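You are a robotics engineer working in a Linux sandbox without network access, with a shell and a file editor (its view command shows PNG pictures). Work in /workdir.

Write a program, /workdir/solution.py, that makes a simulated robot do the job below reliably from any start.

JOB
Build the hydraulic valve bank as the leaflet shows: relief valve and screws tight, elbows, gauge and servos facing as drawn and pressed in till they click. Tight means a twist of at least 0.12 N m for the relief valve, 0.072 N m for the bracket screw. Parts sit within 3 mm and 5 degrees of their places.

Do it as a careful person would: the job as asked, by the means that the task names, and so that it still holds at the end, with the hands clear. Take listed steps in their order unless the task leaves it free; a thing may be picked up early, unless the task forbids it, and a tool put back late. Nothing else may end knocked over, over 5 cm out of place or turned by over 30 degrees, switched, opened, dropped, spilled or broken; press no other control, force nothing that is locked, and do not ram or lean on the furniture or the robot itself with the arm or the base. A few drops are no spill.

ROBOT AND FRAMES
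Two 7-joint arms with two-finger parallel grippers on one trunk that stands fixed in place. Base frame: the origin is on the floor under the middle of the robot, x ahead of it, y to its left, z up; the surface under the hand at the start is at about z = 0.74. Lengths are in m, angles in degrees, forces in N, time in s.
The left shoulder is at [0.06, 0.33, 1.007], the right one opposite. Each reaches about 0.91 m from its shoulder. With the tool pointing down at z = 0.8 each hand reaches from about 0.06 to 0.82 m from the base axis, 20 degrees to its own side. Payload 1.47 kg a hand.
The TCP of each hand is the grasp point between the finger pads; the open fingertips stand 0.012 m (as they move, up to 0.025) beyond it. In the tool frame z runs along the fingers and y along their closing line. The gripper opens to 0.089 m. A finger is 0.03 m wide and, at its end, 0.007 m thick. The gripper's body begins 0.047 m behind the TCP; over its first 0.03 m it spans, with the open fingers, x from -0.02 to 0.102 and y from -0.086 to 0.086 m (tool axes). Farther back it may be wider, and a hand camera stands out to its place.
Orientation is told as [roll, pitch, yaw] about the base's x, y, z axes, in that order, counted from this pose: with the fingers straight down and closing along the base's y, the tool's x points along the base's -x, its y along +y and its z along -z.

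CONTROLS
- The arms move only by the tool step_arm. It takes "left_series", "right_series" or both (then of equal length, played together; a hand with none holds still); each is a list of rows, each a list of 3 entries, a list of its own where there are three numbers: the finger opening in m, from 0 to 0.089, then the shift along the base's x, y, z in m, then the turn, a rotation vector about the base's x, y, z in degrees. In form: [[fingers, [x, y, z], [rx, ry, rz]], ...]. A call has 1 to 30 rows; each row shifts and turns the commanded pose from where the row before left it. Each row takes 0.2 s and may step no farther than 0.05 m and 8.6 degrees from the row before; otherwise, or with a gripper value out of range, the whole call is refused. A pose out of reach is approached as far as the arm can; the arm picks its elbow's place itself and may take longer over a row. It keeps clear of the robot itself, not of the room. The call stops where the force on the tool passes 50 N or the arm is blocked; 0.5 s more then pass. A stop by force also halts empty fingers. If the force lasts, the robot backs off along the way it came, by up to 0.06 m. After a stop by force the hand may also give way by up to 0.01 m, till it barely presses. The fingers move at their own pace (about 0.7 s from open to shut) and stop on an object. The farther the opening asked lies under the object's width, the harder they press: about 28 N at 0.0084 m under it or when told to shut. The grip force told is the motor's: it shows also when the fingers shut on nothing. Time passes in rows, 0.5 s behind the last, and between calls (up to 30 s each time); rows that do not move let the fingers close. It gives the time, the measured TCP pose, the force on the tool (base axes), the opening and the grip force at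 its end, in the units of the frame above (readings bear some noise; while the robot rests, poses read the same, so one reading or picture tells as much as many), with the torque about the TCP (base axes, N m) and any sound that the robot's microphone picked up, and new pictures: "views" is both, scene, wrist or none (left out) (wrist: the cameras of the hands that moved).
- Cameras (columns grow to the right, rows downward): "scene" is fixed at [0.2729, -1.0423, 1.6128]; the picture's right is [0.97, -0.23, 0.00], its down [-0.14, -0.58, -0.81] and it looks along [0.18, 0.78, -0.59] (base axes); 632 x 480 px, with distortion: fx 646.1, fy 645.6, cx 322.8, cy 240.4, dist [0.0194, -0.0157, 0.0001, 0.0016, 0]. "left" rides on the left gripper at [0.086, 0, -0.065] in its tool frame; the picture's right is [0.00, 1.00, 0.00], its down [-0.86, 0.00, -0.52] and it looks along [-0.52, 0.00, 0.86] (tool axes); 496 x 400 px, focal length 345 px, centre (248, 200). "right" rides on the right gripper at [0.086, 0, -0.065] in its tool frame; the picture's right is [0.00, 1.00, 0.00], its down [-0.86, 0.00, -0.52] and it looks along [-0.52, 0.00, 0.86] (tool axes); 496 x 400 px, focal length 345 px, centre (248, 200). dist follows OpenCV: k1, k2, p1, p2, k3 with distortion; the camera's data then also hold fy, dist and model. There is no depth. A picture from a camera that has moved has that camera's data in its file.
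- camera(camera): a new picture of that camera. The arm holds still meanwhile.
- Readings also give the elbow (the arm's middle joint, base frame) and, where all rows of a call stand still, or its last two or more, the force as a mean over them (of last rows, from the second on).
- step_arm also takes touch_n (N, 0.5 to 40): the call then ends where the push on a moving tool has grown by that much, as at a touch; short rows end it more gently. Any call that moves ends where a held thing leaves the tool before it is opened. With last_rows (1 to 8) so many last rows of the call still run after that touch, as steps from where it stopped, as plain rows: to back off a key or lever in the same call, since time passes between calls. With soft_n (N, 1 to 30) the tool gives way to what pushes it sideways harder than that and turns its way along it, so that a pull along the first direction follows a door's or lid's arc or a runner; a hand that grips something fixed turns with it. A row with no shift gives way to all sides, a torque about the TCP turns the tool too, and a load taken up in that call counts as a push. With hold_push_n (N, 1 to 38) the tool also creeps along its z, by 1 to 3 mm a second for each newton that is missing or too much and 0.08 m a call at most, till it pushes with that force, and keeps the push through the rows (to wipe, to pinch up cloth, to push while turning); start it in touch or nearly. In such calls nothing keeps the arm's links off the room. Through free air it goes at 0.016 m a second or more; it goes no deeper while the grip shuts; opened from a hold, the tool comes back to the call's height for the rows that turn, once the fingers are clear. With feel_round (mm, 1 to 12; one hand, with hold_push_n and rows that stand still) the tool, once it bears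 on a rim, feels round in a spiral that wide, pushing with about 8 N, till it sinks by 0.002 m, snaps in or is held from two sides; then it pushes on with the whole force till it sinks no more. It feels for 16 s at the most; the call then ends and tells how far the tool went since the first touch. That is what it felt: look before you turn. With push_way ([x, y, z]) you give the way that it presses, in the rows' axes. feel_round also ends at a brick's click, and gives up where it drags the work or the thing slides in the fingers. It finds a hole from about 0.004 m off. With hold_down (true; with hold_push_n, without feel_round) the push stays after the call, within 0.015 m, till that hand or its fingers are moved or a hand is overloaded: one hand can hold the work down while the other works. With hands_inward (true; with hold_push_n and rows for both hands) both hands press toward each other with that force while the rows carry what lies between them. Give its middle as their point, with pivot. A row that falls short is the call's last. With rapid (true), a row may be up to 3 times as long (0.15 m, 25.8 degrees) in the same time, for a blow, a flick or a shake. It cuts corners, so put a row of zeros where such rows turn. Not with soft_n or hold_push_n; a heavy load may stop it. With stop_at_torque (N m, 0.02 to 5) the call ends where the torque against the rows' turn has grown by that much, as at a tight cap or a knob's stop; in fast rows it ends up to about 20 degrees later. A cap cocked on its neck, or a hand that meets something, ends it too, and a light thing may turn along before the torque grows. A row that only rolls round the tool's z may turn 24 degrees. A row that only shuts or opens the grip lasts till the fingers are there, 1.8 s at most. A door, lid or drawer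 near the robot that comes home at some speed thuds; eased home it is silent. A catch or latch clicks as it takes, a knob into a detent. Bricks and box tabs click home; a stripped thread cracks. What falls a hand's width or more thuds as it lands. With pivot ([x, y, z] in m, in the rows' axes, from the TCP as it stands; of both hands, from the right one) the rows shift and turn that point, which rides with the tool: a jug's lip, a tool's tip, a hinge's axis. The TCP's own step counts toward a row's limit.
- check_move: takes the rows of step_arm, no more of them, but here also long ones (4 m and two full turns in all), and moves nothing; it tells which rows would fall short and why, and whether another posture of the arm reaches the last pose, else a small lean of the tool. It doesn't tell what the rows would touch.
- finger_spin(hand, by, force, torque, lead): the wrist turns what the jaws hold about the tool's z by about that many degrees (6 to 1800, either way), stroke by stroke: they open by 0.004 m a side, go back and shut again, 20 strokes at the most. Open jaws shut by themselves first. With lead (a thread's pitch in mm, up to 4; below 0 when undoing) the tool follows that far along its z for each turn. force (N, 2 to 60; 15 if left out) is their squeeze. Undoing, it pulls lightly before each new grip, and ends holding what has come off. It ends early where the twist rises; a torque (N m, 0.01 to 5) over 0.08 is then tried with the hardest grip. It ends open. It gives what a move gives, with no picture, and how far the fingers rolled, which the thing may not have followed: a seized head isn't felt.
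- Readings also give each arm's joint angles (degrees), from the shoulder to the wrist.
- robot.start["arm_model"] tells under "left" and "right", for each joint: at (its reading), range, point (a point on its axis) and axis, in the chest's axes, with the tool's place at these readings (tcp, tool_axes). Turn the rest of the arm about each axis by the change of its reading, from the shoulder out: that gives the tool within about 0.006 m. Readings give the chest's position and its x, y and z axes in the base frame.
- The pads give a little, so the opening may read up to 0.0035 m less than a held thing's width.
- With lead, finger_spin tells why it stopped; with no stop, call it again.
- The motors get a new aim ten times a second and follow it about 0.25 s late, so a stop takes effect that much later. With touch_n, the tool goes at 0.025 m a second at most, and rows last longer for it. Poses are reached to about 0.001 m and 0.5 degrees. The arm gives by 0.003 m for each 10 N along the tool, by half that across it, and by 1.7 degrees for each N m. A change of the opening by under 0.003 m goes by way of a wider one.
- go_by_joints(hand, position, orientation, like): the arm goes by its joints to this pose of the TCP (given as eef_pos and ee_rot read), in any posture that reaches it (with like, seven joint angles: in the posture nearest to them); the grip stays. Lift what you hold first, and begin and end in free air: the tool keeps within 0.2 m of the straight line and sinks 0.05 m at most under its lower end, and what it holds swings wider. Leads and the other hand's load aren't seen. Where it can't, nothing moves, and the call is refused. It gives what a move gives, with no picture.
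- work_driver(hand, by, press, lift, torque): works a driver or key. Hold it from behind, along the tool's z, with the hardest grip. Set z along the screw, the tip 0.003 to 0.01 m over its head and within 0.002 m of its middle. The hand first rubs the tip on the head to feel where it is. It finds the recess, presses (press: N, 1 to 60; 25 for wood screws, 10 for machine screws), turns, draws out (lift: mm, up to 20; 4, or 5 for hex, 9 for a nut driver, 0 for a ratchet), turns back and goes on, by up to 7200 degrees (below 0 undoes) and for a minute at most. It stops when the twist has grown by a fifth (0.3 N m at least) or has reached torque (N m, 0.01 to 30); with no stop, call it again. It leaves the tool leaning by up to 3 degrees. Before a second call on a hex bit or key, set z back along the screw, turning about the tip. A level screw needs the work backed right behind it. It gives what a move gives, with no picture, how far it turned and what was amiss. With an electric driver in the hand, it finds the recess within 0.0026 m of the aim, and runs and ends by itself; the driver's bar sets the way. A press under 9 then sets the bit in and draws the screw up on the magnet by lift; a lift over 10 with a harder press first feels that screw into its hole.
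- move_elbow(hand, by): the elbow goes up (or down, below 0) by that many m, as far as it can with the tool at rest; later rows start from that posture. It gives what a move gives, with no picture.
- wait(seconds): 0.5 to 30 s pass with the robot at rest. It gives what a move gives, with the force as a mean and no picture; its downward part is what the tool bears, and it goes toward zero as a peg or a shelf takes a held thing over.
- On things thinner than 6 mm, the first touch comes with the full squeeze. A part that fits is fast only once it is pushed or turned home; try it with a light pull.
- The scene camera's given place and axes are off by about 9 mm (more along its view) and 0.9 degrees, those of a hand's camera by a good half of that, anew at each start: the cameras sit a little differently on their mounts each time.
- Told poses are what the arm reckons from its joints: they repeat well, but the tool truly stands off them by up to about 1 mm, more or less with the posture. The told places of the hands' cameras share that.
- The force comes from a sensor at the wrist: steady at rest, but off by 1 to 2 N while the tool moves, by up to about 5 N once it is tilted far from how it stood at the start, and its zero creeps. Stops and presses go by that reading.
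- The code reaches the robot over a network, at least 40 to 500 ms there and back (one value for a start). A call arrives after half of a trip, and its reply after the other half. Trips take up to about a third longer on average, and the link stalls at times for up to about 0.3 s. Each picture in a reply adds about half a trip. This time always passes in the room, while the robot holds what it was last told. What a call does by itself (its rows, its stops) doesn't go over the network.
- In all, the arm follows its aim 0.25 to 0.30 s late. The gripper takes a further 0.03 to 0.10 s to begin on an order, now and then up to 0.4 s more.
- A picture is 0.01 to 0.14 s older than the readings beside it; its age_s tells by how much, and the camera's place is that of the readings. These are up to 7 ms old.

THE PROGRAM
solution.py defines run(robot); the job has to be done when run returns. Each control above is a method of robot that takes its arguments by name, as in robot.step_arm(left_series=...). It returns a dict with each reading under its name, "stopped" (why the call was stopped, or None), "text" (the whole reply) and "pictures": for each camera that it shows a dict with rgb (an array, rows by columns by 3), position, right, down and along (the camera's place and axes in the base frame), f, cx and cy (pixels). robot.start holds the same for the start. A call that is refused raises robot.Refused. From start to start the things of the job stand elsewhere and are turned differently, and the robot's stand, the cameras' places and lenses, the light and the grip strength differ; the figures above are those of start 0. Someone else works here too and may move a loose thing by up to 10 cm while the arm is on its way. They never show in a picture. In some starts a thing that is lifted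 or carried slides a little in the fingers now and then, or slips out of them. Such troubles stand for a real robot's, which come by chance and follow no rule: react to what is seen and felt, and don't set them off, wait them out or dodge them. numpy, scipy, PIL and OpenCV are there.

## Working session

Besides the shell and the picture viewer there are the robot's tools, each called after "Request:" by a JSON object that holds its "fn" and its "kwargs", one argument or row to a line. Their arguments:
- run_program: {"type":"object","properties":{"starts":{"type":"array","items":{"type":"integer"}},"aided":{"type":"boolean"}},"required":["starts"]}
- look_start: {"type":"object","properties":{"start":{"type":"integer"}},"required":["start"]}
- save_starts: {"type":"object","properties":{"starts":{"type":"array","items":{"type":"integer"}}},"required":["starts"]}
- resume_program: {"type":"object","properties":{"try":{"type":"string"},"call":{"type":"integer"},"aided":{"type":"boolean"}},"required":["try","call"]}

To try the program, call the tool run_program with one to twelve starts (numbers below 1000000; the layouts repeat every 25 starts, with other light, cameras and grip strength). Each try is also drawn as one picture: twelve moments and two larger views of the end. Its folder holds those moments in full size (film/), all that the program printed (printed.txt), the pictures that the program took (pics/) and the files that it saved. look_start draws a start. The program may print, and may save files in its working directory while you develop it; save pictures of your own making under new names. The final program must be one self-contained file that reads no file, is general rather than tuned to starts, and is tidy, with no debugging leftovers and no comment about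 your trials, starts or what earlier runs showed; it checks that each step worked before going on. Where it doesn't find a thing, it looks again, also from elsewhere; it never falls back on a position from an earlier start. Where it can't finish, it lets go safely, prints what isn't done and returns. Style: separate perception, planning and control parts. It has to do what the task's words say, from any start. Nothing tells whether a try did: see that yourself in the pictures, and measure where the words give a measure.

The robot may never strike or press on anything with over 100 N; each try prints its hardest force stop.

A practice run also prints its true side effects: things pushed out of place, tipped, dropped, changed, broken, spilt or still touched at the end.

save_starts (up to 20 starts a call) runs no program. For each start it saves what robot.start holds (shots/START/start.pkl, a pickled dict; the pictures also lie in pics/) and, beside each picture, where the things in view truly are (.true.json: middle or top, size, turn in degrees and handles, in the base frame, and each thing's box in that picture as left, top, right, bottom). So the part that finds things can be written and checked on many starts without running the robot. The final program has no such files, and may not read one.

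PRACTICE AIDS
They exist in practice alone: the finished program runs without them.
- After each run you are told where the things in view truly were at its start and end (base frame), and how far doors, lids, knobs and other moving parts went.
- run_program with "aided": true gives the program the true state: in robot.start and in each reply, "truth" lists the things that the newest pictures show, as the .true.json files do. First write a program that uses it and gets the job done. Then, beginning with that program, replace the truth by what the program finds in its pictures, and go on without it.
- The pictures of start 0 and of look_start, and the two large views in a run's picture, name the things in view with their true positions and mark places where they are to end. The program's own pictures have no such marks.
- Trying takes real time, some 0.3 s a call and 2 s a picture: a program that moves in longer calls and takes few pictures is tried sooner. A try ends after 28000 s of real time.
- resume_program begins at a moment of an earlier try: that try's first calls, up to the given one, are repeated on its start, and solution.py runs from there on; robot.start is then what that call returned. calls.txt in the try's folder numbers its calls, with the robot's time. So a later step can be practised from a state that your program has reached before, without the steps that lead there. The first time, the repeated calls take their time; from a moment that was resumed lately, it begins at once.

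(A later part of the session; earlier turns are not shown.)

```bash
cd /workdir; cat src/e_planning.py
```

```text
# ======================================================================================
# Planning
# ======================================================================================

class Mishap(Exception):
    """A step did not work, and has to be tried anew."""


@dataclass(eq=False)
class Fitting:
    """How a kind of part is held and fitted. Lengths are in mm, heights count from its seat."""
    grips: tuple        # each: the middle between the pads, the closing axis, the width
    depth: float        # it begins to enter at this height,
    let_go: tuple       # and may be let go between these two
    last_grip: tuple = ()  # for pressing or tightening: axis, width, height of the fingertips
    swivels: bool = True   # it goes in facing any way
    twists: tuple = ()     # N m to tighten with: at first, and at last

    @property
    def clicks(self):
        return bool(self.last_grip) and not self.twists

    @property
    def turns(self):
        return np.arange(-180, 180, 15) if self.swivels else np.zeros(1)


ELBOW_FITTING = Fitting((((0, -4.55, 11.7), Y, 20.9), ((0, -4.55, 14), Y, 20.9), ((0, 0, 12), X, 11.8)), 10, (0, 5),
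                        (X, 11.8, 11))
FITTINGS = {
    RELIEF: Fitting((((0, 0, 14.5), Y, 22.4),), 8, (3.3, 4.8), (Y, 22.4, 8.5), twists=(0.16, 0.13)),
    SPOOL: Fitting((((0, 0, 6), Y, 14.6),), 16, (0, 10)),
    COUPLING: Fitting((((0, 0, 9), Y, 14.8), ((0, 0, 12), Y, 14.8)), 5.7, (0, 2)),
    GAUGE: Fitting((((0, 0, 13), Y, 27.6),), 9, (4.5, 4.5), (Y, 27.6, 12)),
    RED_ELBOW: ELBOW_FITTING,
    BLUE_ELBOW: ELBOW_FITTING,
    PLATE: Fitting((((0, 0, 2), Y, 47.2), ((0, -0.4, 2), X, 55.2)), 4.5, (0, 0), swivels=False),
    SCREW: Fitting((((0, 0, 2), Y, 9),), 12, (5, 8), (Y, 9, 3), twists=(0.085, 0.045)),
    SERVO: Fitting((((0, 0, 12.5), Y, 29.4), ((0, 0, 16), Y, 29.4), ((0, 0, 14), X, 14.7)), 8.2, (0, 3),
                   (Y, 29.4, 2.6), swivels=False)}
PLAY = 7 * MM
DRAG = 35 * MM
STEEPEST = 67
# Where a part may sit on the pads: across the finger, and how far behind its tip.
PAD_PLACES = ((0, 7), (0, 5), (0, 3.5), (8, 6), (-8, 6), (11, 4.5), (-11, 4.5), (-12.5, 4), (-13, 3), (-13.2, 2))


@dataclass(eq=False)
class Hold:
    """A way to hold a part: the tool's pose in the part's frame, and the width between the pads."""
    tool: np.ndarray
    width: float
    cost: float = 0.0
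    rough: bool = False


def hold_at(middle, axis, width, slant, across, behind):
    """The hold that comes at a part `slant` degrees off its top."""
    forward = turn(axis, slant) @ -Z
    rotation = np.transpose([np.cross(axis, forward), axis, forward])
    place = np.multiply(middle, MM) - rotation @ [across * MM, 0, finger_reach(width * MM) - behind * MM]
    return Hold(pose(rotation, place), width * MM, 8 / min(FINGER_HALF_WIDTH - abs(across), behind) + abs(across) / 15)


@functools.cache
def skin_of(kind):
    return kind.shape.skin(max(1.5 * MM, kind.shape.radius / 40))


@functools.cache
def holds_for(kind):
    """All the holds in which nothing but the pads meets a part."""
    holds, margin = [], max(0.5 * MM, kind.shape.radius / 50)
    slants = [0] + [s * a for a in (10, 20, 25, 30, 40, 50, 65, 90, 115, 130, 150) for s in (-1, 1)] + [180]
    for middle, axis, width in FITTINGS[kind].grips:
        hand = Shape(finger_solids(width * MM + 4 * margin) + HAND_BODY.solids[:1])
        for side, slant, place in itertools.product((1,) if kind.round else (1, -1), slants, PAD_PLACES):
            hold = hold_at(middle, side * axis, width, slant, *place)
            points = apply(inverse(hold.tool), skin_of(kind))
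            if hand.depth_inside(points[abs(points[:, 1]) > hold.width / 2 + 1.5 * margin]).max(initial=-1) < -margin:
                holds.append(hold)
    return holds


def rough_holds(thing):
    """Holds at any heading, on whatever stands out of a part as it lies. They only serve to get it out of a tight spot."""
    holds, points = [], apply(thing.pose, skin_of(thing.kind)) - thing.middle
    for yaw, tilt in itertools.product(range(0, 360, 15), (0, -20, 20)):
        rotation = turn(Z, yaw) @ turn(Y, tilt) @ TOOL_DOWN
        x, y, z = (points @ rotation).T
        for across, depth in itertools.product(np.array([0, -8, 8, -13, 13]) * MM, np.array([5, 7, 9, 12, 16]) * MM):
            covered = (abs(x - across) < 14 * MM) & (z < z.min() + depth - MM)
            if covered.sum() > 8:
                low, high = y[covered].min(), y[covered].max()
                one, other = (np.c_[x, z][covered & (abs(y - face) < 0.7 * MM)] for face in (low, high))
                skew, width = norm(one[:, None] - other).min() / (high - low + MM), np.ceil((high - low) / (2 * MM)) * 2 * MM
                if skew < 0.4 and 4 * MM < width < 0.07:
                    place = thing.middle + rotation @ [across, (low + high) / 2, z.min() + depth - finger_reach(width)]
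                    cost = 10 * skew + 20 * MM / depth + (abs(across) + abs(one[:, 0].mean() + other[:, 0].mean())) / (8 * MM)
                    holds.append(Hold(inverse(thing.pose) @ pose(rotation, place), width, cost, rough=True))
    return holds


def fingertip_contacts():
    """Poses of the tool, upright and leaning, in which its shut fingertips bear on the origin from along z."""
    contacts = [(X, 0, x, y) for x in (0, -8, 8, -12, 12) for y in (0, -4, 4)]
    for tilt in (-35, -20, 20, 35):
        contacts += [(X, tilt, x, 7 * np.sign(tilt)) for x in (0, -10, 10)] + [(Y, tilt, -FINGER_HALF_WIDTH * np.sign(tilt), 0)]
    contacts += [(Y, tilt, -FINGER_HALF_WIDTH * np.sign(tilt), 0) for tilt in (-50, 50)] + [(X, tilt, 0, 7 * np.sign(tilt)) for tilt in (-50, 50)]
    return np.array([pose(turn(axis, tilt)) @ pose(position=(-x * MM, -y * MM, -finger_reach(0))) for axis, tilt, x, y in contacts])


@functools.cache
def hand_points(width):
    """Points on the fingers as they open from a width, and points on the rest of the hand."""
    solids = finger_solids(width + PLAY)
    fingers = np.vstack([Shape(solids[0:2] + solids[4:6]).skin(4 * MM), Shape(finger_solids(width)[::4]).skin(4 * MM)])
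    return fingers, np.vstack([Shape(solids[2:4] + solids[6:8]).skin(10 * MM), HAND_BODY.skin(12 * MM)])


def turned_about(kind, where):
    """The poses in which a part takes up the same room."""
    if not kind.round:
        return where[None]
    level = heading(where[2, :3]) if abs(where[2, 2]) < 0.98 else 0
    return where @ pose(turn(Z, level + np.arange(0, 360, 15)))


class Chain:
    """Kinematics of one arm. Joint angles are in degrees, one posture to a row."""

    STIFFNESS = np.array([0, 0, 1.0, 0, 0.15, 0, 0])

    def __init__(self, start, side):
        model = start["arm_model"][side]
        chest = pose(np.transpose(start["chest axes"]), start["chest position"])
        self.at = np.array(model["at"])
        self.low, self.high = np.transpose(model["range"]) + np.array([[5, 5, 5, 33, 5, 5, 8], [-5] * 6 + [-8]])
        self.points = apply(chest, model["point"])
        self.axes = np.array(model["axis"]) @ chest[:3, :3].T
        self.tool = chest @ pose(np.transpose(model["tool_axes"]), model["tcp"])
        self.shoulder = self.points[1]

    def forward(self, joints):
        """The tool's poses, and a point on each joint and its axis."""
        link = np.tile(np.eye(4), (len(joints), 1, 1))
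        points, axes = [], []
        for i, (point, axis) in enumerate(zip(self.points, self.axes)):
            points.append(apply(link, point))
            axes.append(link[:, :3, :3] @ axis)
            rotation = turn(axis, joints[:, i] - self.at[i])
            link = link @ pose(rotation, point - rotation @ point)
        return link @ self.tool, np.stack(points, 1), np.stack(axes, 1)

    def forearm(self, joints):
        """Middles of balls that cover the arm from the elbow to the wrist."""
        _, points, axes = self.forward(joints)
        along = points[:, 3, None] + np.linspace(0, 1, 8)[:, None] * (points[:, 5] - points[:, 3])[:, None]
        return np.concatenate([along, points[:, 5, None] + [[-0.035], [0.035]] * axes[:, 5, None]], 1)

    def strain(self, joints):
        """How far postures are from an easy one: elbow up, wrist straight, no joint near its end."""
        room = np.minimum(joints - self.low, self.high - joints)
        crowding = 1.5 * np.clip(1 - room / 28, 0, 1) ** 2 + 6 * np.clip(1 - room / 10, 0, 1)
        return (self.STIFFNESS * np.radians(joints) ** 2 + crowding).sum(-1)

    def follow(self, goals, joints, rounds=16, spin=False):
        """Postures near `joints` that reach the goals, and which of them do. With `spin` the last joint may wrap round."""
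        joints = np.array(joints, float)
        for i in range(rounds + 1):
            tool, points, axes = self.forward(joints)
            twist = rotvec(goals[..., :3, :3] @ np.swapaxes(tool[:, :3, :3], 1, 2))
            error = np.hstack([goals[..., :3, 3] - tool[:, :3, 3], 0.2 * twist])
            if i == rounds:
                return joints, (norm(error) < MM) & (abs(joints[:, 6]) <= self.high[6])
            motion = np.concatenate([np.cross(axes, tool[:, None, :3, 3] - points), 0.2 * axes], 2)
            jacobian = np.swapaxes(motion, 1, 2)
            inverse_jacobian = motion @ np.linalg.inv(jacobian @ motion + 1e-4 * np.eye(6))
            crowding = np.clip(1 - (joints - self.low) / 25, 0, 1) - np.clip(1 - (self.high - joints) / 25, 0, 1)
            ease = (crowding - self.STIFFNESS * np.radians(joints)) * 0.3 * (spin and i < rounds - 5)
            step = ease + (inverse_jacobian @ (error[..., None] - jacobian @ ease[..., None]))[..., 0]
            joints += np.degrees(step * np.minimum(1, 0.6 / np.maximum(abs(step[:, :6]).max(1, keepdims=True), 1e-9)))
            joints[:, :6] = np.clip(joints[:, :6], self.low[:6], self.high[:6])
            joints[:, 6] = wrap(joints[:, 6]) if spin else joints[:, 6]

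    def postures(self, goals):
        """Several postures for each goal, and their strain; it is endless for those that fall short."""
        wrists = ((0, 60), (0, -30), (80, 60), (-80, 60), (150, 40), (-150, 40))
        seeds = np.tile([[0.0, 20, 0, 90, roll, bend, 0] for roll, bend in wrists], (len(goals), 1))
        goals = goals.repeat(len(wrists), 0)
        seeds[:, 0] = heading(apply(goals, -0.25 * Z) - self.shoulder)
        tool, _, axes = self.forward(seeds)
        off = np.swapaxes(tool[:, :3, :3], 1, 2) @ goals[:, :3, :3]
        roll = np.arctan2(off[:, 1, 0] - off[:, 0, 1], off[:, 0, 0] + off[:, 1, 1])
        seeds[:, 6] = np.degrees(roll) * np.sign((axes[:, 6] * tool[:, :3, 2]).sum(1))
        joints, reached = self.follow(goals, seeds, 20, spin=True)
        return joints.reshape(-1, len(wrists), 7), np.where(reached, self.strain(joints), np.inf).reshape(-1, len(wrists))


class Obstacles:
    """The heights over the bench, widened by several margins."""

    MARGINS = (1, 3, 6, 9, 14)
    TIGHTNESS = np.array([np.inf, 2.5, 0.7, 0])
    LINK_RADIUS = 48

    def __init__(self, heights):
        cv2.circle(heights, np.int32(plan_cells(np.zeros(3), MM)).tolist(), 140, 0.46 / STEP, -1)
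        self.for_links = cv2.dilate(heights, np.ones((2 * self.LINK_RADIUS - 9,) * 2))[..., None]
        layers = []
        for step in np.diff((0,) + self.MARGINS):
            layers.append(cv2.dilate(layers[-1] if layers else heights, cv2.getStructuringElement(cv2.MORPH_ELLIPSE, (2 * step + 1,) * 2)))
        layers = np.dstack(layers)
        self.for_fingers, self.for_body = layers[..., :3], layers[..., 2:]

    @staticmethod
    def clearances(layers, points):
        """How far points are over each layer."""
        return points[..., 2:] - TABLE - lookup(layers, plan_cells(points, MM)) * np.float32(STEP)

    def room(self, layers, points, above):
        """How many of the margins each set of points keeps."""
        return (self.clearances(layers, points).min(-2) > above).sum(-1)

    def tightness(self, tools, width, above=0.0):
        """What it costs to have the hand at these poses; it is endless where the hand doesn't fit."""
        fingers, body = map(np.float32, hand_points(width))
        rooms = np.zeros(len(tools), int)
        tips = box((-15.7, 15.7), (-width / 2 / MM - 9, width / 2 / MM + 9), (0, finger_reach(width) / MM), DARK).corners
        hopeful = np.flatnonzero(apply(tools, tips)[..., 2].min(1) > TABLE)
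        for batch in np.array_split(hopeful, 1 + len(hopeful) // 50):
            rooms[batch] = self.room(self.for_fingers, apply(np.float32(tools[batch]), fingers), 0.8 * MM + above)
            batch = batch[rooms[batch] > 0]
            rooms[batch] = np.minimum(rooms[batch], self.room(self.for_body, apply(np.float32(tools[batch]), body), 4 * MM + above))
        return self.TIGHTNESS[rooms]

    def clear_of(self, balls):
        return self.room(self.for_links, balls, self.LINK_RADIUS * MM) > 0

    def in_sight(self, eyes, point):
        """Which eyes have a point in plain view."""
        line = point + np.linspace(0.25, 1, 30)[:, None] * (eyes - point)[:, None]
        return self.room(self.for_fingers, line, 0) > 0


@dataclass(eq=False)
class Stance:
    """A pose of the tool, and a posture of one arm that reaches it."""
    side: str
    tool: np.ndarray
    joints: np.ndarray


def camera_at(eye, bearing, pitch):
    """The tool's pose with its camera at `eye`, looking `pitch` degrees off straight down toward a bearing."""
    rotation = turn(Z, bearing + 180) @ turn(Y, CAMERA_PITCH + pitch) @ TOOL_DOWN
    return pose(rotation, eye - rotation @ CAMERA_PLACE)


def survey_poses(chain, again=0):
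    """Poses from which one hand's camera sees its half of the bench; each time `again` they are a little different."""
    own = np.sign(chain.shoulder[1])
    shift = turn(Z, 135 * again) @ X * 0.04 * bool(again)
    spots = [(0.48, 0.35, 1.12, 0), (0.48, 0.08, 1.12, 0), (0.70, 0.08, 1.12, 0), (0.70, 0.35, 1.12, 0), (0.70, 0.62, 1.12, 0),
             (0.52, 0.16, 1.28, 25), (0.50, 0.52, 1.28, 25), (0.22, 0.73, 1.12, 0), (0.40, 0.62, 1.15, 0)]
    eyes = np.array(spots)[:, :3] * [1, own, 1] + shift
    return camera_at(eyes, heading(eyes - chain.shoulder), np.array(spots)[:, 3])


class Planner:
    """Chooses hands, holds and ways for the bench as it stands, without the thing that is being moved.

    The more `setbacks` there have been, the more chance has a say, so that a step that failed is tried in another way.
    """

    def __init__(self, bench, chains, moved=None, setbacks=0):
        self.bench, self.chains, self.setbacks = bench, chains, setbacks
        self.whims = dict(zip(chains, np.random.default_rng(setbacks).normal(size=(len(chains), 3, 3))))
        self.obstacles = Obstacles(bench.heights(moved))

    def reach(self, side, tools):
        """The strain of reaching each pose with the forearm clear, and the posture for it."""
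        chain = self.chains[side]
        alike = np.round(np.c_[tools[:, :3, [0, 2]].reshape(-1, 6) * 20, tools[:, :3, 3] * 60])
< truncated lines 286-306 >
...ights = np.full(slant.shape, np.inf), np.zeros(slant.shape)
        for width, rise in itertools.product(np.unique(widths), rises):
            chosen = open_ & (widths == width) & np.isinf(costs)
            heights[chosen] = rise
            costs[chosen] = self.obstacles.tightness(shifted(tools[chosen], rise * Z), width) + (rise - rises[0]) / (3 * MM)
        costs += 2 * (slant / 60) ** 2 + 6 * tools[..., 2, 1] ** 2
        by_side, fits = {side: costs.copy() for side in sides}, np.isfinite(costs)
        for side in sides if fits.any() else ():
            by_side[side][fits] += self.reach(side, tools[fits])[0]
        return by_side, heights

    def seat_costs(self, seat, holds, sides):
        """As `costs`, for each of the turns that a part may have in its seat."""
        fitting = FITTINGS[seat.kind]
        (low, high), askew = fitting.let_go, fitting.clicks * fitting.turns[:, None]
        places = self.bench.seat_pose(seat) @ pose(turn(Z, fitting.turns))
        costs, rises = self.costs(places, holds, sides, np.linspace(low, high, 1 + int((high - low) / 1.3)) * MM)
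        costs = {side: costs[side] + np.where(askew, 5 + abs(askew) / 90, 0) for side in sides}
        return costs, np.where(askew, high * MM, rises)  # a part that faces the wrong way must not click yet

    def open_room(self):
        """How far the bench is bare round each cell of the plan."""
        bare = self.obstacles.for_fingers[::2, ::2, 0] < MM / STEP
        return cv2.distanceTransform(np.uint8(bare) & filled(self.bench.outline), cv2.DIST_L2, 5) * PLAN_CELL

    def free_places(self, poses, kind, near):
        """Spot by spot, the handiest first, those of a part's resting poses for which there is room."""
        room, plenty = self.open_room(), max(0.06, kind.shape.radius + 0.01)
        worth = np.where(room > 0.03, np.minimum(room, plenty) * 8 - norm(PLAN - near[:2]) - 1.5 * np.clip(PLAN[..., 0] - 0.6, 0, 1), -9)
        for _ in range(12):
            spot = PLAN[np.unravel_index(worth.argmax(), worth.shape)]
            worth[norm(PLAN - spot) < 0.09] = -9
            places = shifted(poses, np.r_[spot, 0])
            fits = lookup(room, plan_cells(apply(places, skin_of(kind)[::5]))).min(1) > 6 * MM
            if fits.any():
                yield places[fits]

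    def halfway(self, thing, seat, holds, taking):
        """Where to put a part down so that it can be fitted from there: the cost, hand, hold and pose.

        `taking` tells for each hand what it costs to have the part in each of `holds`.
        """
        kind, later = thing.kind, holds_for(thing.kind)
        fitting = {side: costs.min(0) + [hold.cost for hold in later] for side, costs in self.seat_costs(seat, later, self.chains)[0].items()}
        fittable, easiest = np.isfinite(np.min(list(fitting.values()), 0)), np.min(list(taking.values()), 0)
        takable = np.isfinite(easiest) & (easiest <= np.sort(easiest)[:10 if holds[0].rough else 120].max())
        rests = [thing.pose[2, :3]] if holds[0].rough else [(1, 0, 0) if up[0] and kind.round else up for up in kind.rests[:3]]
        if thing.pose[2, 2] < -0.7:
            rests += [(1, 0, -0.5), (0, 1, -0.5)]  # let go like this, it tips onto its side
        best, good = (np.inf,), 0
        for places in self.free_places(resting(kind, rests, 30, kind.floors[-1]), kind, (thing.middle + self.bench.block.middle) / 2):
            turns = np.array([turned_about(kind, where) for where in places])
            shape = turns.shape[:2] + (-1,)
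            puts, drops = self.costs(turns.reshape(-1, 4, 4), holds, taking, np.array([0, 1.5, 3, 6, 12]) * MM, takable)
            takes = self.costs(turns.reshape(-1, 4, 4), later, self.chains, wanted=fittable)[0]
            onward = np.min([(takes[side] + fitting[side]).reshape(shape).min((1, 2)) for side in takes], 0)
            onward = np.minimum(onward, 40 + 30 * np.clip(-places[:, 2, 2], 0, 1))
            for side in taking:
                costs = (puts[side] + taking[side] + drops / (2 * MM)).reshape(shape) + onward[:, None, None]
                place, variant, hold = least = np.unravel_index(costs.argmin(), costs.shape)
                where = shifted(turns[place, variant], drops.reshape(shape)[least] * Z)
                best = min(best, (costs.min(), side, hold, where), key=lambda choice: choice[0])
            good += best[0] < 40 or holds[0].rough
            if good == 3:
                break
        return best

    def grasp(self, thing, seat, handy, rough=False):
        """How to pick a part up: the stance and the hold, or None. The hand that is `handy` is preferred."""
        places = thing.pose[None] if rough else turned_about(thing.kind, thing.pose)
        holds = rough_holds(thing) if rough else holds_for(thing.kind)
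        taking = self.costs(places, holds, self.chains)[0] if holds else {}
        for side in taking:
            taking[side] += [hold.cost + 0.5 * (side != handy) for hold in holds]
            taking[side] += 3 * (thing.kind is GAUGE) * abs(places[:, None, :3, 0] @ thing.pose[:3, 0])
        least = {side: costs.min(0) for side, costs in taking.items()}
        if np.isinf(list(least.values())).all():
            return None
        choices = [(np.inf,)]
        if not rough:
            for side, costs in self.seat_costs(seat, holds, self.chains)[0].items():
                totals = least[side] + costs.min(0)
                choices.append((totals.min(), side, totals.argmin()))
        if min(choices)[0] > 13 + min(self.setbacks, 6):
            choices.append(self.halfway(thing, seat, holds, least)[:3])
        if np.isinf(min(choices)[0]):
            return None
        _, side, hold = min(choices)
        tool = places[taking[side][:, hold].argmin()] @ holds[hold].tool
        with contextlib.suppress(Mishap):
            return self.stance(side, tool), replace(holds[hold], tool=inverse(thing.pose) @ tool)
        return None

    def dragging(self, thing):
        """How to draw a lying part into the open under the shut fingertips: the stance on its top and the shift, or None."""
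        points = apply(thing.pose, skin_of(thing.kind))
        shifts = turn(Z, np.arange(0, 360, 15)) @ X * DRAG
        ways = np.linspace(0 * shifts, shifts, 8, axis=1)
        clashes = (self.obstacles.clearances(self.obstacles.for_fingers, points + ways[:, :, None])[..., 0] < -6 * MM).mean(2)
        room = lookup(self.open_room(), plan_cells(thing.middle + shifts)) * (clashes.max(1) <= clashes[:, 0] + 0.01)
        if thing.pose[2, 2] > 0.9 or room.max() < 15 * MM:
            return None
        far = np.min([norm((thing.middle + shifts - chain.shoulder)[:, :2]) for chain in self.chains.values()], 0)
        worth = np.where(room < 15 * MM, -1, room - 3 * np.clip(far - 0.7, 0, None))
        way, tops = ways[worth.argmax()], points[points[:, 2] > points[:, 2].max() - MM]
        top = tops[tops @ way[-1] >= np.median(tops @ way[-1])].mean(0)
        tools = pose(turn(Z, np.arange(0, 360, 15)) @ TOOL_DOWN, top)[:, None] @ fingertip_contacts()
        tools, choices = tools.reshape(-1, 4, 4), []
        costs = np.max([self.obstacles.tightness(shifted(tools, shift), 0) for shift in way[::2]], 0) + norm(tools[:, :2, 3] - top[:2]) / 0.01
        tools, costs = tools[np.isfinite(costs)], costs[np.isfinite(costs)]
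        for side in self.chains if len(tools) else ():
            totals = costs + self.reach(side, tools)[0] + self.reach(side, shifted(tools, way[-1]))[0]
            choices.append((totals.min(), side, totals.argmin()))
        cost, side, best = min(choices, default=(np.inf, None, None))
        return (self.stance(side, tools[best]), way[-1]) if np.isfinite(cost) else None

    def seating(self, side, seat, hold):
        """For a held part, its turn in the seat and the height at which to let it go; None if it can't get there."""
        costs, rises = self.seat_costs(seat, [hold], [side])
        best = costs[side].argmin()
        return (FITTINGS[seat.kind].turns[best], rises[best, 0]) if np.isfinite(costs[side].min()) and not hold.rough else None

    def laying(self, side, thing, seat, hold):
        """The pose on the bench for a held part."""
        best = self.halfway(thing, seat, [hold], {side: np.zeros(1)})
        if np.isinf(best[0]):
            raise Mishap(f"there is no room to put the {thing.kind.name} down")
        return best[3]

    def last_grip(self, thing, angle, handy):
        """How to work a part from straight above, or None: the stance, the hold, and as much of a turn by `angle` as there is room for."""
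        axis, width, tips = FITTINGS[thing.kind].last_grip
        holds = [hold_at((0, 0, tips + 1), side * axis, width, 0, 0, 1) for side in (1, -1)]
        tools = (turned_about(thing.kind, thing.pose)[:, None] @ np.array([hold.tool for hold in holds])).reshape(-1, 4, 4)
        sweep, choices = np.linspace(0, angle, 13), []
        tightness = np.array([self.obstacles.tightness(tools @ pose(turn(Z, -part)), width * MM, -0.5 * MM) for part in sweep])
        for side, chain in self.chains.items():
            strain, joints = self.reach(side, tools)
            rolls = joints[:, 6] + np.outer(sweep, chain.forward(joints)[2][:, 6, 2])
            free = np.logical_and.accumulate(np.isfinite(tightness) & (abs(rolls) < chain.high[6]))
            costs = np.where(free[1], strain + np.where(free, tightness, 15).mean(0) + 0.5 * (side != handy), np.inf)
            best = costs.argmin()
            choices.append((costs[best], side, Stance(side, tools[best], joints[best]), sweep[free[:, best].sum() - 1]))
        cost, _, stance, room = min(choices)
        return (stance, Hold(inverse(thing.pose) @ stance.tool, width * MM), room) if np.isfinite(cost) else None

    def hover(self, stance, width, offsets):
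        """The stance at the first of some offsets (mm back along the fingers, mm up) that is free and within reach."""
        chain = self.chains[stance.side]
        tools = shifted(stance.tool, np.array(offsets) @ [-stance.tool[:3, 2], Z] * MM)
        joints, reached = chain.follow(tools, np.tile(stance.joints, (len(tools), 1)))
        free = reached & np.isfinite(self.obstacles.tightness(tools, width)) & self.obstacles.clear_of(chain.forearm(joints))
        if not free.any():
            raise Mishap("there is no room over the place")
        return Stance(stance.side, tools[free.argmax()], joints[free.argmax()])

    def viewpoint(self, point, distance, now, earlier=()):
        """A stance from which to see a point, from another side than the earlier views. `now` has each free arm's posture."""
        bearings, pitches = np.meshgrid(np.arange(0, 360, 30), (-CAMERA_PITCH, -15, 0, 25))
        ways = turn(Z, bearings.ravel()) @ turn(Y, -pitches.ravel()) @ -Z
        eyes = np.vstack([point - ways * distance, point - ways * (distance + 0.07)])
        tools = camera_at(eyes, np.tile(bearings.ravel(), 2), np.tile(pitches.ravel(), 2))
        costs = self.obstacles.tightness(tools, 60 * MM, 10 * MM) + 20 * (norm(eyes - point) - distance)
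        costs += 8 * ~self.obstacles.in_sight(eyes, point) + angle_between(eyes - point, Z) / 60
        for view in earlier:
            costs += np.clip(40 - angle_between(eyes - point, view.eye - point), 0, 40) / 6
        choices = []
        for order, (side, posture) in enumerate(now.items()):
            strain, joints = self.reach(side, tools)
            totals = costs + strain + abs(joints - posture).max(1) / 120 + 3 * order
            choices.append((totals.min(), Stance(side, tools[totals.argmin()], joints[totals.argmin()])))
        cost, stance = min(choices, key=lambda choice: choice[0])
        if np.isinf(cost):
            raise Mishap("a place can't be looked at")
        return stance

    def route(self, start, goal, width, load, lowest):
        """The lowest free way from one stance to another, at least `lowest` over the bench: a pose to rise to, and postures to pass.

        `load` has points on the held part, in the tool's frame.
        """
        chain = self.chains[start.side]
        ends, postures = np.array([start.tool, goal.tool]), np.array([start.joints, goal.joints])
        inward = unit((chain.shoulder - ends[:, :3, 3]) * [1, 1, 0])

        def is_clear(joints, margin):
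            tools = chain.forward(joints)[0]
            return (self.obstacles.tightness(tools, width, margin).max() < 3 - margin / (3 * MM)
                    and self.obstacles.clear_of(chain.forearm(joints)).all()
                    and self.obstacles.room(self.obstacles.for_body, apply(tools, load), margin).min() > 0)

        levels = np.array([0, 0.09, 0.12, 0.16, 0.21, 0.27, 0.33, 0.4])
        for level, drawn_in in itertools.product(TABLE + levels[levels >= lowest], (0, 0.4, -0.4)):
            rises = np.clip(level - ends[:, 2, 3], 0, None)[:, None]
            joints, reached = chain.follow(shifted(ends, rises * (Z + drawn_in * inward)), postures)
            path = np.linspace(*joints, 3 + int(abs(joints[1] - joints[0]) @ [0.7, 0.7, 0.5, 0.5, 0.25, 0.25, 0.12]))
            slanting = (rises[:, 0] > 0) & (~reached | bool(drawn_in))
            if is_clear(path, 8 * MM) and all(is_clear(slant[1:], 0) for slant in np.linspace(postures, joints, 8, axis=1)[slanting]):
                return chain.forward(joints)[0][0], self.legs(chain, path)
        raise Mishap("no way is clear for the arm")

    def legs(self, chain, path):
        """Postures on a path between which the tool keeps near the straight line."""
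        places = chain.forward(path)[0][:, :3, 3]
        bulge = norm(places - np.linspace(places[0], places[-1], len(path))).max()
        if len(path) < 5 or (bulge < 0.08 and places[:, 2].min() > places[[0, -1], 2].min() - 0.02):
            return [path[-1]]
        return self.legs(chain, path[:len(path) // 2 + 1]) + self.legs(chain, path[len(path) // 2:])


def leaning_side(servo):
    """A servo that lies on its side goes in with the hand leaning toward one end of the block: +1 or -1."""
    return np.round(servo.pose[2, 0])


def next_seat(bench):
    """The seat to fill next. The servos' are taken from such an end that the hand always leans over an empty one."""
    seats = [seat for seat in SEATS if seat not in bench.fitted]
    if seats[0].kind is not SERVO:
        return seats[0]
    taken = sum(seat.place[0] for seat in bench.fitted if seat.kind is SERVO)
    way = -taken or sum(leaning_side(thing) for thing in bench.loose if thing.kind is SERVO)
    return min(seats, key=lambda seat: way * seat.place[0])


def parts_for(seat, bench):
    """The loose parts that would do for a seat, the best first."""
    way = -np.sign(sum(other.place[0] for other in [seat, *bench.fitted] if other.kind is SERVO))
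    return sorted((thing for thing in bench.loose if thing.kind is seat.kind), key=lambda thing: (
        thing.failures, way * leaning_side(thing), norm(thing.middle - bench.seat_pose(seat)[:3, 3])))
```

```bash
cd /workdir; sed -n 283,308p src/e_planning.py; cat src/d_search.py
```

```text
        """The strain of reaching each pose with the forearm clear, and the posture for it."""
        chain = self.chains[side]
        alike = np.round(np.c_[tools[:, :3, [0, 2]].reshape(-1, 6) * 20, tools[:, :3, 3] * 60])
        _, first, group = np.unique(alike, axis=0, return_index=True, return_inverse=True)
        joints, strain = chain.postures(tools[first])
        forearm = chain.forearm(joints.reshape(-1, 7))
        cramped = 30 * np.clip(0.26 - norm(forearm[:, -1, :2]), 0, None)
        strain += np.where(self.obstacles.clear_of(forearm), cramped, np.inf).reshape(strain.shape)
        chance = min(self.setbacks, 6) / 2 * (1 + np.sin((tools[:, :3, :3] * self.whims[side]).sum((1, 2))))
        return strain.min(1)[group] + chance, joints[np.arange(len(first)), strain.argmin(1)][group]

    def stance(self, side, tool):
        strain, joints = self.reach(side, tool[None])
        if np.isinf(strain[0]):
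            raise Mishap("a pose is out of reach")
        return Stance(side, tool, joints[0])

    def costs(self, places, holds, sides, rises=(0,), wanted=True):
        """For each hand, what it costs to hold a part in each of some places in each way; and how high it can be let go."""
        tools = places[:, None] @ np.array([hold.tool for hold in holds])
        widths = np.array([hold.width for hold in holds])
        slant = angle_between(tools[..., :3, 2], -Z)
        open_ = (slant < STEEPEST) & (abs(tools[..., 2, 1]) < 0.72) & wanted
        costs, heights = np.full(slant.shape, np.inf), np.zeros(slant.shape)
        for width, rise in itertools.product(np.unique(widths), rises):
            chosen = open_ & (widths == width) & np.isinf(costs)

PLAN_CELL = 2 * MM
PLAN = np.moveaxis(np.mgrid[-0.1:1.1:PLAN_CELL, -0.9:0.8:PLAN_CELL], 0, -1)
FLAT = (3, 3, 0.4, 0.5, 0.5, 10)
LEANING = (4, 4, 4, 20, 20, 20)
LEAST_MERIT = 0.42
RACK_HEIGHT = 23 * MM
TALLEST = 0.23
STEP = 0.1 * MM


@dataclass(eq=False)
class Thing:
    kind: Kind
    pose: np.ndarray
    merit: float = 0.0    # how well the pictures bear the pose out, 1 at best,
    support: float = 0.0  # and that weighed by how much of them it explains
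    sure: bool = False    # it has been seen from close by
    failures: int = 0

    @property
    def middle(self):
        return apply(self.pose, self.kind.shape.middle)


def plan_cells(points, cell=PLAN_CELL):
    """Where points are on the plan of the bench, as pixels of a map."""
    return ((points[..., :2] - PLAN[0, 0] + (PLAN_CELL - cell) / 2) / cell)[..., ::-1]


def on_plan(view, image, height):
    """An image (0 to 1) laid onto the plan at a height over the bench, and where the view reaches."""
    steps = np.array([Y * PLAN_CELL, X * PLAN_CELL, np.r_[PLAN[0, 0], TABLE + height] - view.eye])
    lens = np.array([[view.focal, 0, view.centre[0]], [0, view.focal, view.centre[1]], [0, 0, 1]])
    across, down = ((np.arange(view.size[i]) - view.centre[i]) / view.focal * view.axes[2, i] for i in (0, 1))
    depth = (TABLE + height - view.eye[2]) / np.minimum(across + down[:, None] + view.axes[2, 2], -1e-3)
    reached = (depth > 0) & (depth < view.free)
    layers = np.dstack([image * reached, reached]).astype(np.float32)
    return cv2.warpPerspective(layers, lens @ (steps @ view.axes).T, PLAN.shape[1::-1], flags=cv2.WARP_INVERSE_MAP | cv2.INTER_LINEAR)


def votes(views, image_of, height):
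    """For each cell of the plan, the mean of what the views show there at a height, and how many reach it."""
    total = sum(on_plan(view, image_of(view), height) for view in views)
    return total[..., 0] / np.maximum(total[..., 1], 1), total[..., 1]


def blurred(plan, radius):
    return cv2.GaussianBlur(plan, (0, 0), radius / PLAN_CELL)


def bench_outline(views):
    """The corners of the bench top, as cells of the plan."""
    yellow = votes(views, lambda view: view.shows(BENCH) & view.yellow[view.rows], 0)[0]
    top = cv2.morphologyEx(np.uint8(blurred(yellow, 4 * MM) > 0.55), cv2.MORPH_OPEN, np.ones((9, 9)))
    _, patches, sizes, _ = cv2.connectedComponentsWithStats(top)
    return cv2.convexHull(cv2.findNonZero(np.uint8(patches == 1 + sizes[1:, cv2.CC_STAT_AREA].argmax())))[:, 0]


def filled(outline):
    return cv2.fillConvexPoly(np.zeros(PLAN.shape[:2], np.uint8), cv2.convexHull(np.int32(outline)), 1)


def furniture_heights(views, outline, unknown):
    """How high racks, the leaflet and other things stand over each cell. Small ones count as `unknown` high."""
    def footprint(colours, height):
        taken = votes(views, lambda view: view.shows(colours), height)[0]
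        clear = votes(views, lambda view: view.shows(BENCH), height)[0]
        return cv2.morphologyEx(np.uint8(taken > 2.5 * clear + 0.05) & on_bench, cv2.MORPH_OPEN, np.ones((3, 3)))

    origin = plan_cells(np.zeros(3))
    on_bench = cv2.erode(filled(np.vstack([outline, origin + 4 * (outline - origin)])), np.ones((7, 7)))
    heights = np.float32(RACK_HEIGHT * (footprint([WOOD], 12 * MM) | footprint([WOOD], 20 * MM)))
    foreign = cv2.morphologyEx(footprint(range(BRASS, GREY), 6 * MM), cv2.MORPH_OPEN, np.ones((5, 5)))
    for contour in cv2.findContours(foreign, cv2.RETR_EXTERNAL, cv2.CHAIN_APPROX_SIMPLE)[0]:
        corners = PLAN[tuple(cv2.approxPolyDP(cv2.convexHull(contour), 2, True)[:, 0, ::-1].T)]
        sides = np.roll(corners, -1, 0) - corners
        inward = unit(sides[:, ::-1] * [1, -1])
        front = np.argmax(norm(sides) * (inward * unit(corners)).sum(1))
        if norm(sides[front]) > 0.15:
            behind = filled(plan_cells(np.vstack([corners, corners + 0.3 * inward[front]])))
            heights = np.maximum(heights, behind * np.clip((PLAN - corners[front]) @ inward[front] * 2.2 + 0.015, 0, 0.33))
        else:
            heights = np.maximum(heights, filled(contour[:, 0]) * unknown)
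    return np.float32(heights)


def resting(kind, ups, step, floor=0):
    """Poses of a thing that lies with these directions up, its mark over the origin."""
    turns = np.vstack([turn(Z, np.arange(0, 1 if kind.round and not any(up[:2]) else 360, step))
                       @ Rotation.align_vectors([Z], [unit(np.array(up, float))])[0].as_matrix() for up in ups])
    places = -turns @ np.multiply(kind.mark[:3], MM)
    places[:, 2] = TABLE + floor * MM - (turns[:, 2] @ kind.shape.corners.T).min(1)
    return pose(turns, places)


def leans(kind):
    """The directions in a part that may point up while it leans on something."""
    if kind is PLATE:
        return [turn(axis, tilt) @ Z for axis, tilts in ((X, (-25, -12, 12, 25)), (Y, (-18, -9, 9, 18))) for tilt in tilts]
    return [turn(Z, yaw) @ turn(Y, pitch) @ Z for pitch in range(0, 181, 30)
            for yaw in np.linspace(0, 360, 1 if kind.round else 1 + int(11 * np.sin(np.radians(pitch))), endpoint=False)]


def best_views(views, point, most=4):
    """The nearest views of a point; all by one camera, where that has two."""
    seeing = sorted((view for view in views if view.sees(point + 12 * MM * np.array([X, -X, Y, -Y])).sum() > 2),
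                    key=lambda view: norm(view.eye - point))
    for view in seeing:
        same = [other for other in seeing if other.camera is view.camera]
        if len(same) > 1:
            return same[:most]
    return seeing[:most]


def weigh(kind, where, views, apart=True):
    """A thing at this pose, with its merit in the views. One that lies `apart` has bench round it."""
    shape = kind.shape
    score, area = np.sum([view.match(shape, where, grain=32) for view in views], 0)[:, 0]
    offsets, sharpness = np.hstack([view.edge_offsets(shape, where, 0)[2:] for view in views])
    if not (area and len(offsets)):
        return Thing(kind, where)
    merit = 0.5 + 0.5 * score / (SUREST * (area + 0.03 * len(views) * (shape.radius / MM) ** 2))
    merit *= min(1, 0.25 + 0.5 * np.mean(sharpness * np.exp(-(offsets / 1.5) ** 2)))
    if apart:
        around = np.concatenate([view.surroundings(shape, where) for view in views] + [[BENCH]])
        own = np.isin(around, (DARK, PALE) if kind.colour == GREY else kind.colour)
        merit *= np.clip(0.5 + np.isin(around, (BENCH, WOOD, MIRROR)).mean(), 0, 1) * max(0, 1 - 2.5 * own.mean())
    return Thing(kind, where, merit, merit * max(score, 0) ** 0.5)


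def fit_at(kind, spot, views, floors):
    """The pose that explains the views best, of a thing whose mark is near a spot."""
    def best(poses, rises, keep, play):
        across = np.linspace(-1, 1, 7) * np.clip(0.9 * kind.mark[3], 6, 18)
        shifts = np.array(list(itertools.product(across, across, rises))) * MM
        found = search(kind.shape, shifted(poses, spot * [1, 1, 0]), views, shifts, keep)
        return max((weigh(kind, refine(kind.shape, where, views, play), views) for where in found), key=support_of)

    step = np.clip(0.35 / kind.shape.radius, 5, 20)
    thing = max((best(np.vstack([resting(kind, [up], step, floor) for floor in floors]), (0,), 1 + 2 // len(kind.rests), FLAT)
                 for up in kind.rests), key=support_of)
    if len(views) < 2 or kind not in PARTS or thing.merit < 0.15 or (kind is SCREW and thing.merit > 0.55):
        return thing
    leaning = weigh(kind, refine(kind.shape, thing.pose, views, LEANING), views)
    if leaning.merit < 0.68:
        leaning = max(leaning, best(resting(kind, leans(kind), 10 if kind is PLATE else 30), (0, 5, 10), 8, LEANING), key=support_of)
    if leaning.support < 1.06 * thing.support:
        return thing
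    return weigh(kind, refine(kind.shape, settled(leaning), views, (3, 3, 0.3, 0.5, 0.5, 5), reaches=(4, 0, 0)), views)


def settled(thing):
    """The pose of a thing without the small leans and gaps that come from the fit alone."""
    ups = unit(np.array(thing.kind.rests, float)) @ (thing.pose[:3, :3] @ turn(Z, heading(thing.pose[2, :3]) * thing.kind.round)).T
    up = ups[ups[:, 2].argmax()]
    rotation = Rotation.align_vectors([Z], [up])[0].as_matrix() if angle_between(up, Z) < min(14, 0.4 / thing.kind.shape.radius) else np.eye(3)
    where = pose(rotation, thing.middle - rotation @ thing.middle) @ thing.pose
    gap = apply(where, thing.kind.shape.corners)[:, 2].min() - TABLE
    return shifted(where, -gap * Z * (gap < 2.5 * MM))


def support_of(thing):
    return thing.support


def find(kind, count, views, area, floors=()):
    """Up to so many things of a kind, the surest first. `area` weighs the plan's cells; what is found is painted out."""
    radius, found, fits = kind.mark[3] * MM, [], []
    height = apply(resting(kind, kind.rests[:1], 360, kind.floors[0])[0], np.multiply(kind.mark[:3], MM))[2] - TABLE
    share = votes(views, lambda view: view.chance(kind.colour), height)[0]
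    strength = (blurred(share, 0.6 * radius) - 1.5 * blurred(share, radius + 12 * MM) * (kind is not PLATE)) * area
    peaks = (strength == cv2.dilate(strength, np.ones((7, 7)))) & (strength > 0.03)
    for spot in PLAN[peaks][np.argsort(-strength[peaks])][:count + 4]:
        spot = np.r_[spot, TABLE + height]
        near = [view for view in views if view.sees(spot)] if kind is STAND else best_views(views, spot)
        if near and all(norm(spot - other.middle) > 8 * MM for other in fits):
            fits.append(fit_at(kind, spot, near, kind.floors + floors))
            fits[-1].merit *= lookup(area, plan_cells(spot))
    for thing in sorted(fits, key=lambda fit: -fit.merit):
        if thing.merit > LEAST_MERIT and len(found) < count and all(norm(thing.middle - other.middle) > 9 * MM for other in found):
            found.append(faced(thing, best_views(views, thing.middle)) or thing)
            for view in views:
                view.paint_out(kind.shape, thing.pose)
    return found


def follow(thing, views, play, reach=(6, 6), axes=np.eye(3)):
    """A thing found again near where it was, within `reach` mm along the first two of `axes`."""
    shifts = np.array(list(itertools.product(*np.outer(reach, np.linspace(-MM, MM, 9)), [0]))) @ axes.T
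    starts = [thing.pose] + search(thing.kind.shape, [thing.pose], views, shifts, 1)
    fits = [weigh(thing.kind, refine(thing.kind.shape, where, views, play, axes), views, apart=False) for where in starts]
    found = fits[1] if fits[1].merit > fits[0].merit + 0.02 else fits[0]
    if thing.kind.round:
        found.pose[:3, :3] = pointed(thing.pose[:3, :3], found.pose[:3, 2])
    return found


def faced(thing, views):
    """A thing turned about its axis as its small marks show: the gauge's needle, or the servo's shaft and dot."""
    if thing.kind is SERVO and thing.pose[2, 2] > 0.9:
        return read_dot(thing, views)
    if thing.kind is SERVO:
        return replace(thing, pose=max(thing.pose @ pose(turn(Z, [0, 180])), key=lambda where: sum(
            view.match(SERVO_MARKS, where, grain=50)[0][0] for view in views)))
    return read_dial(thing, views) if thing.kind is GAUGE else thing


def read_dot(servo, views):
    """An upright servo facing as the dot on its top shows, or None where no view has that face."""
    ring = turn(Z, np.arange(0, 360, 30)) @ X
    poses = servo.pose @ pose(turn(Z, [0, 180]))
    spots = apply(poses, (SERVO_DOT + np.vstack([1.5 * ring, 6 * ring])) * MM)
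    greys = [sample(view.rgb.mean(2), view.project(spots)[0]) for view in views if view.sees(spots).all()]
    if not greys:
        return None
    inside, around = np.median(np.reshape(greys, (-1, 2, 2, len(ring))), -1).T
    return replace(servo, pose=poses[abs(inside - around).sum(1).argmax()])


def read_dial(gauge, views):
    """The gauge with its pose turned about its axis as the needle shows, or None where no view has the dial."""
    def darkness(points):
        return -sample(grey, view.project(apply(gauge.pose, (points + 19.1 * Z) * MM))[0])

    angles = np.arange(0, 360, 1.0)
    ring = turn(Z, angles) @ X
    seeing = [view for view in views if angle_between(view.eye - gauge.middle, gauge.pose[:3, 2]) < 62
              and view.sees(apply(gauge.pose, (10 * ring + 19.1 * Z) * MM)).all()]
    if not seeing:
        return None
    view = min(seeing, key=lambda other: norm(other.eye - gauge.middle))
    grey, patch = view.rgb.mean(2), np.mgrid[-4:4:0.05, -4:4:0.05, 0:1].reshape(3, 160, 160).T
    hub = patch.reshape(-1, 3)[cv2.GaussianBlur(darkness(patch), (0, 0), 12).argmax()]
    dark = darkness(hub + ring[:, None] * np.linspace(4, 10, 13)[:, None])
    dark = np.sort(dark - np.median(dark), 1)[:, :11].mean(1)
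    weight = np.clip(dark - 0.4 * dark.max(), 0, None) * (abs(wrap(angles - angles[dark.argmax()])) < 15)
    return Thing(GAUGE, gauge.pose @ pose(turn(Z, heading(weight @ ring) - NEEDLE)), gauge.merit, gauge.support)


def find_held(part, view):
    """The pose of a part between the fingers, in the tool's frame: as it was, unless it has plainly slid down or tipped."""
    closing = view.tool[:3, 1]
    side = unit(np.cross(closing, Z))
    axes = np.transpose([side, np.cross(closing, side), closing])
    before = weigh(part.kind, view.tool @ part.pose, [view], apart=False)
    found = follow(before, [view], (0.2, 0.7, 0.25, 0.7, 0.7, 1), (1, 8), axes)
    moved = norm(apply(found.pose, part.kind.shape.corners) - apply(before.pose, part.kind.shape.corners)).max()
    return inverse(view.tool) @ found.pose if moved > 2.5 * MM and found.merit > max(LEAST_MERIT, before.merit + 0.1) else part.pose


def find_seated(kind, seat_pose, views):
    """A part standing in its seat, at whatever height and turn."""
    def best(heights, rise):
        start, = search(kind.shape, seat_pose @ pose(turn(Z, turns)), views, np.outer(heights, Z * MM), 1)
        fits = [refine(kind.shape, start, views, (0.5, 0.5, rise, 0.3, 0.3, 6), reaches=reaches) for reaches in ((0, 0, 0), (4, 4, 0, 0))]
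        return max((weigh(kind, where, views, apart=False) for where in fits), key=lambda fit: fit.merit)

    turns = np.zeros(1) if kind.round else np.arange(0, 360, 180 if kind in (SERVO, PLATE) else 10)
    home, raised = best([0], 0.5), best(np.arange(1.5, 9, 1.5), 2)
    return raised if raised.merit > home.merit + 0.04 else home


class Workbench:
    """What is known of the bench: its furniture, the loose parts, and the block with what is fitted to it."""

    def __init__(self):
        self.outline = self.stand = self.block = None
        self.furniture = np.full(PLAN.shape[:2], TALLEST, np.float32)
        self.loose = []
        self.fitted = []

    def missing(self, kind):
        wanted = sum(seat.kind is kind and seat not in self.fitted for seat in SEATS)
        return wanted - sum(thing.kind is kind for thing in self.loose)

    def seat_pose(self, seat):
        return pose(pointed(self.block.pose[:3, :3]), apply(self.block.pose, np.multiply(seat.place, MM)))

    def fit(self, seat):
        """Notes that a seat is finished. Its part belongs to the block from now on."""
        self.fitted.append(seat)
        part = [solid.moved(pose(position=np.multiply(seat.place, MM))) for solid in seat.kind.shape.solids]
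        self.block.kind = replace(BLOCK, shape=Shape(self.block.kind.shape.solids + part))

    def area(self):
        """How likely each cell is to hold a part."""
        area = np.float32(cv2.dilate(filled(self.outline), np.ones((7, 7))))
        if self.block:
            area *= np.clip(1.9 - 2 * norm(PLAN - self.block.middle[:2]), 0.5, 1)
        return area

    def cleared(self, views, spared=None):
        """Copies of the views in which the known things hide what is behind them and count for nothing."""
        views = [view.behind(self.stand.kind.shape, self.stand.pose) if self.stand else view for view in views]
        views = [view.copy() for view in views]
        for thing, view in itertools.product([self.block] + self.loose, views):
            if thing and thing is not spared:
                view.paint_out(thing.kind.shape, thing.pose)
        return views

    def before_block(self, views):
        """The views without what is behind the block or sunk into it."""
        return [view.behind(self.block.kind.shape, shifted(self.block.pose, -MM * Z)) for view in views]

    def survey(self, views):
        """Takes in the whole bench anew."""
        kind = self.block.kind if self.block else BLOCK
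        self.outline, self.loose, self.block, self.stand = bench_outline(views), [], None, None
        self.block, = find(kind, 1, self.cleared(views), self.area()) or [None]
        self.stand, = find(STAND, 1, self.cleared(views), self.area()) or [None]
        views = self.cleared(views)
        for kind in PARTS:
            self.loose += find(kind, self.missing(kind), views, self.area()) if self.missing(kind) else []
        for thing in filter(None, self.loose + [self.block]):
            standing = thing.pose[2, 2] > 0.995 and apply(thing.pose, thing.kind.shape.corners)[:, 2].min() < TABLE + 1.5 * MM
            thing.sure = thing is self.block or (thing.kind in (SPOOL, COUPLING, RELIEF) and standing)
        self.furniture = furniture_heights(views, self.outline, 0.06 if self.stand else TALLEST)
        for plate in (thing for thing in self.loose if thing.kind is PLATE):
            hollow = filled(plan_cells(apply(plate.pose, box((-41, 41), (-42, 42), (0, 1), WOOD).corners))) > 0
            self.furniture[hollow & (abs(self.furniture - RACK_HEIGHT) < MM)] = 5 * MM

    def search(self, kind, views):
        """Looks for the missing parts of a kind, also on top of the racks and of the block."""
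        floors = (BLOCK_TOP,) + (BLOCK_TOP + PLATE_TOP,) * any(seat.kind is PLATE for seat in self.fitted)
        found = find(kind, self.missing(kind), self.cleared(views), self.area(), floors)
        self.loose += found
        return found

    def follow_block(self, views):
        """Finds the block again near where it was, and tells whether it is there."""
        level = pose(turn(Z, heading(self.block.pose[:3, 0])), np.r_[self.block.pose[:2, 3], TABLE + BLOCK_TOP * MM])
        found = follow(Thing(self.block.kind, level), views, (3, 3, 1.5, 0.7, 0.7, 3), (8, 8))
        self.block.sure = found.merit > 0.55
        if self.block.sure:
            self.block.pose = found.pose
        return self.block.sure

    def find_block(self, views):
        """Looks for the block after it has moved, and tells whether it is found."""
        for found in find(self.block.kind, 1, self.cleared(views, self.block), self.area()):
            self.block.pose, self.block.sure = found.pose, True
        return self.block.sure

    def heights(self, spared=None):
        """How many steps high all is that stands on the bench, on a plan with cells of 1 mm."""
        heights = cv2.resize(np.uint16(self.furniture / STEP), None, fx=2, fy=2, interpolation=cv2.INTER_NEAREST)
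        things = [thing for thing in [self.block, self.stand] + self.loose if thing and thing is not spared]
        solids = [apply(thing.pose, solid.corners) for thing in things for solid in thing.kind.shape.solids]
        tops = np.zeros_like(heights)
        for corners in sorted(solids, key=lambda points: points[:, 2].max()):
            top = (corners[:, 2].max() - TABLE) / STEP
            cv2.fillConvexPoly(tops, cv2.convexHull(np.int32(plan_cells(corners, MM) * 16)), top, shift=4)
        return np.maximum(heights, tops)
```

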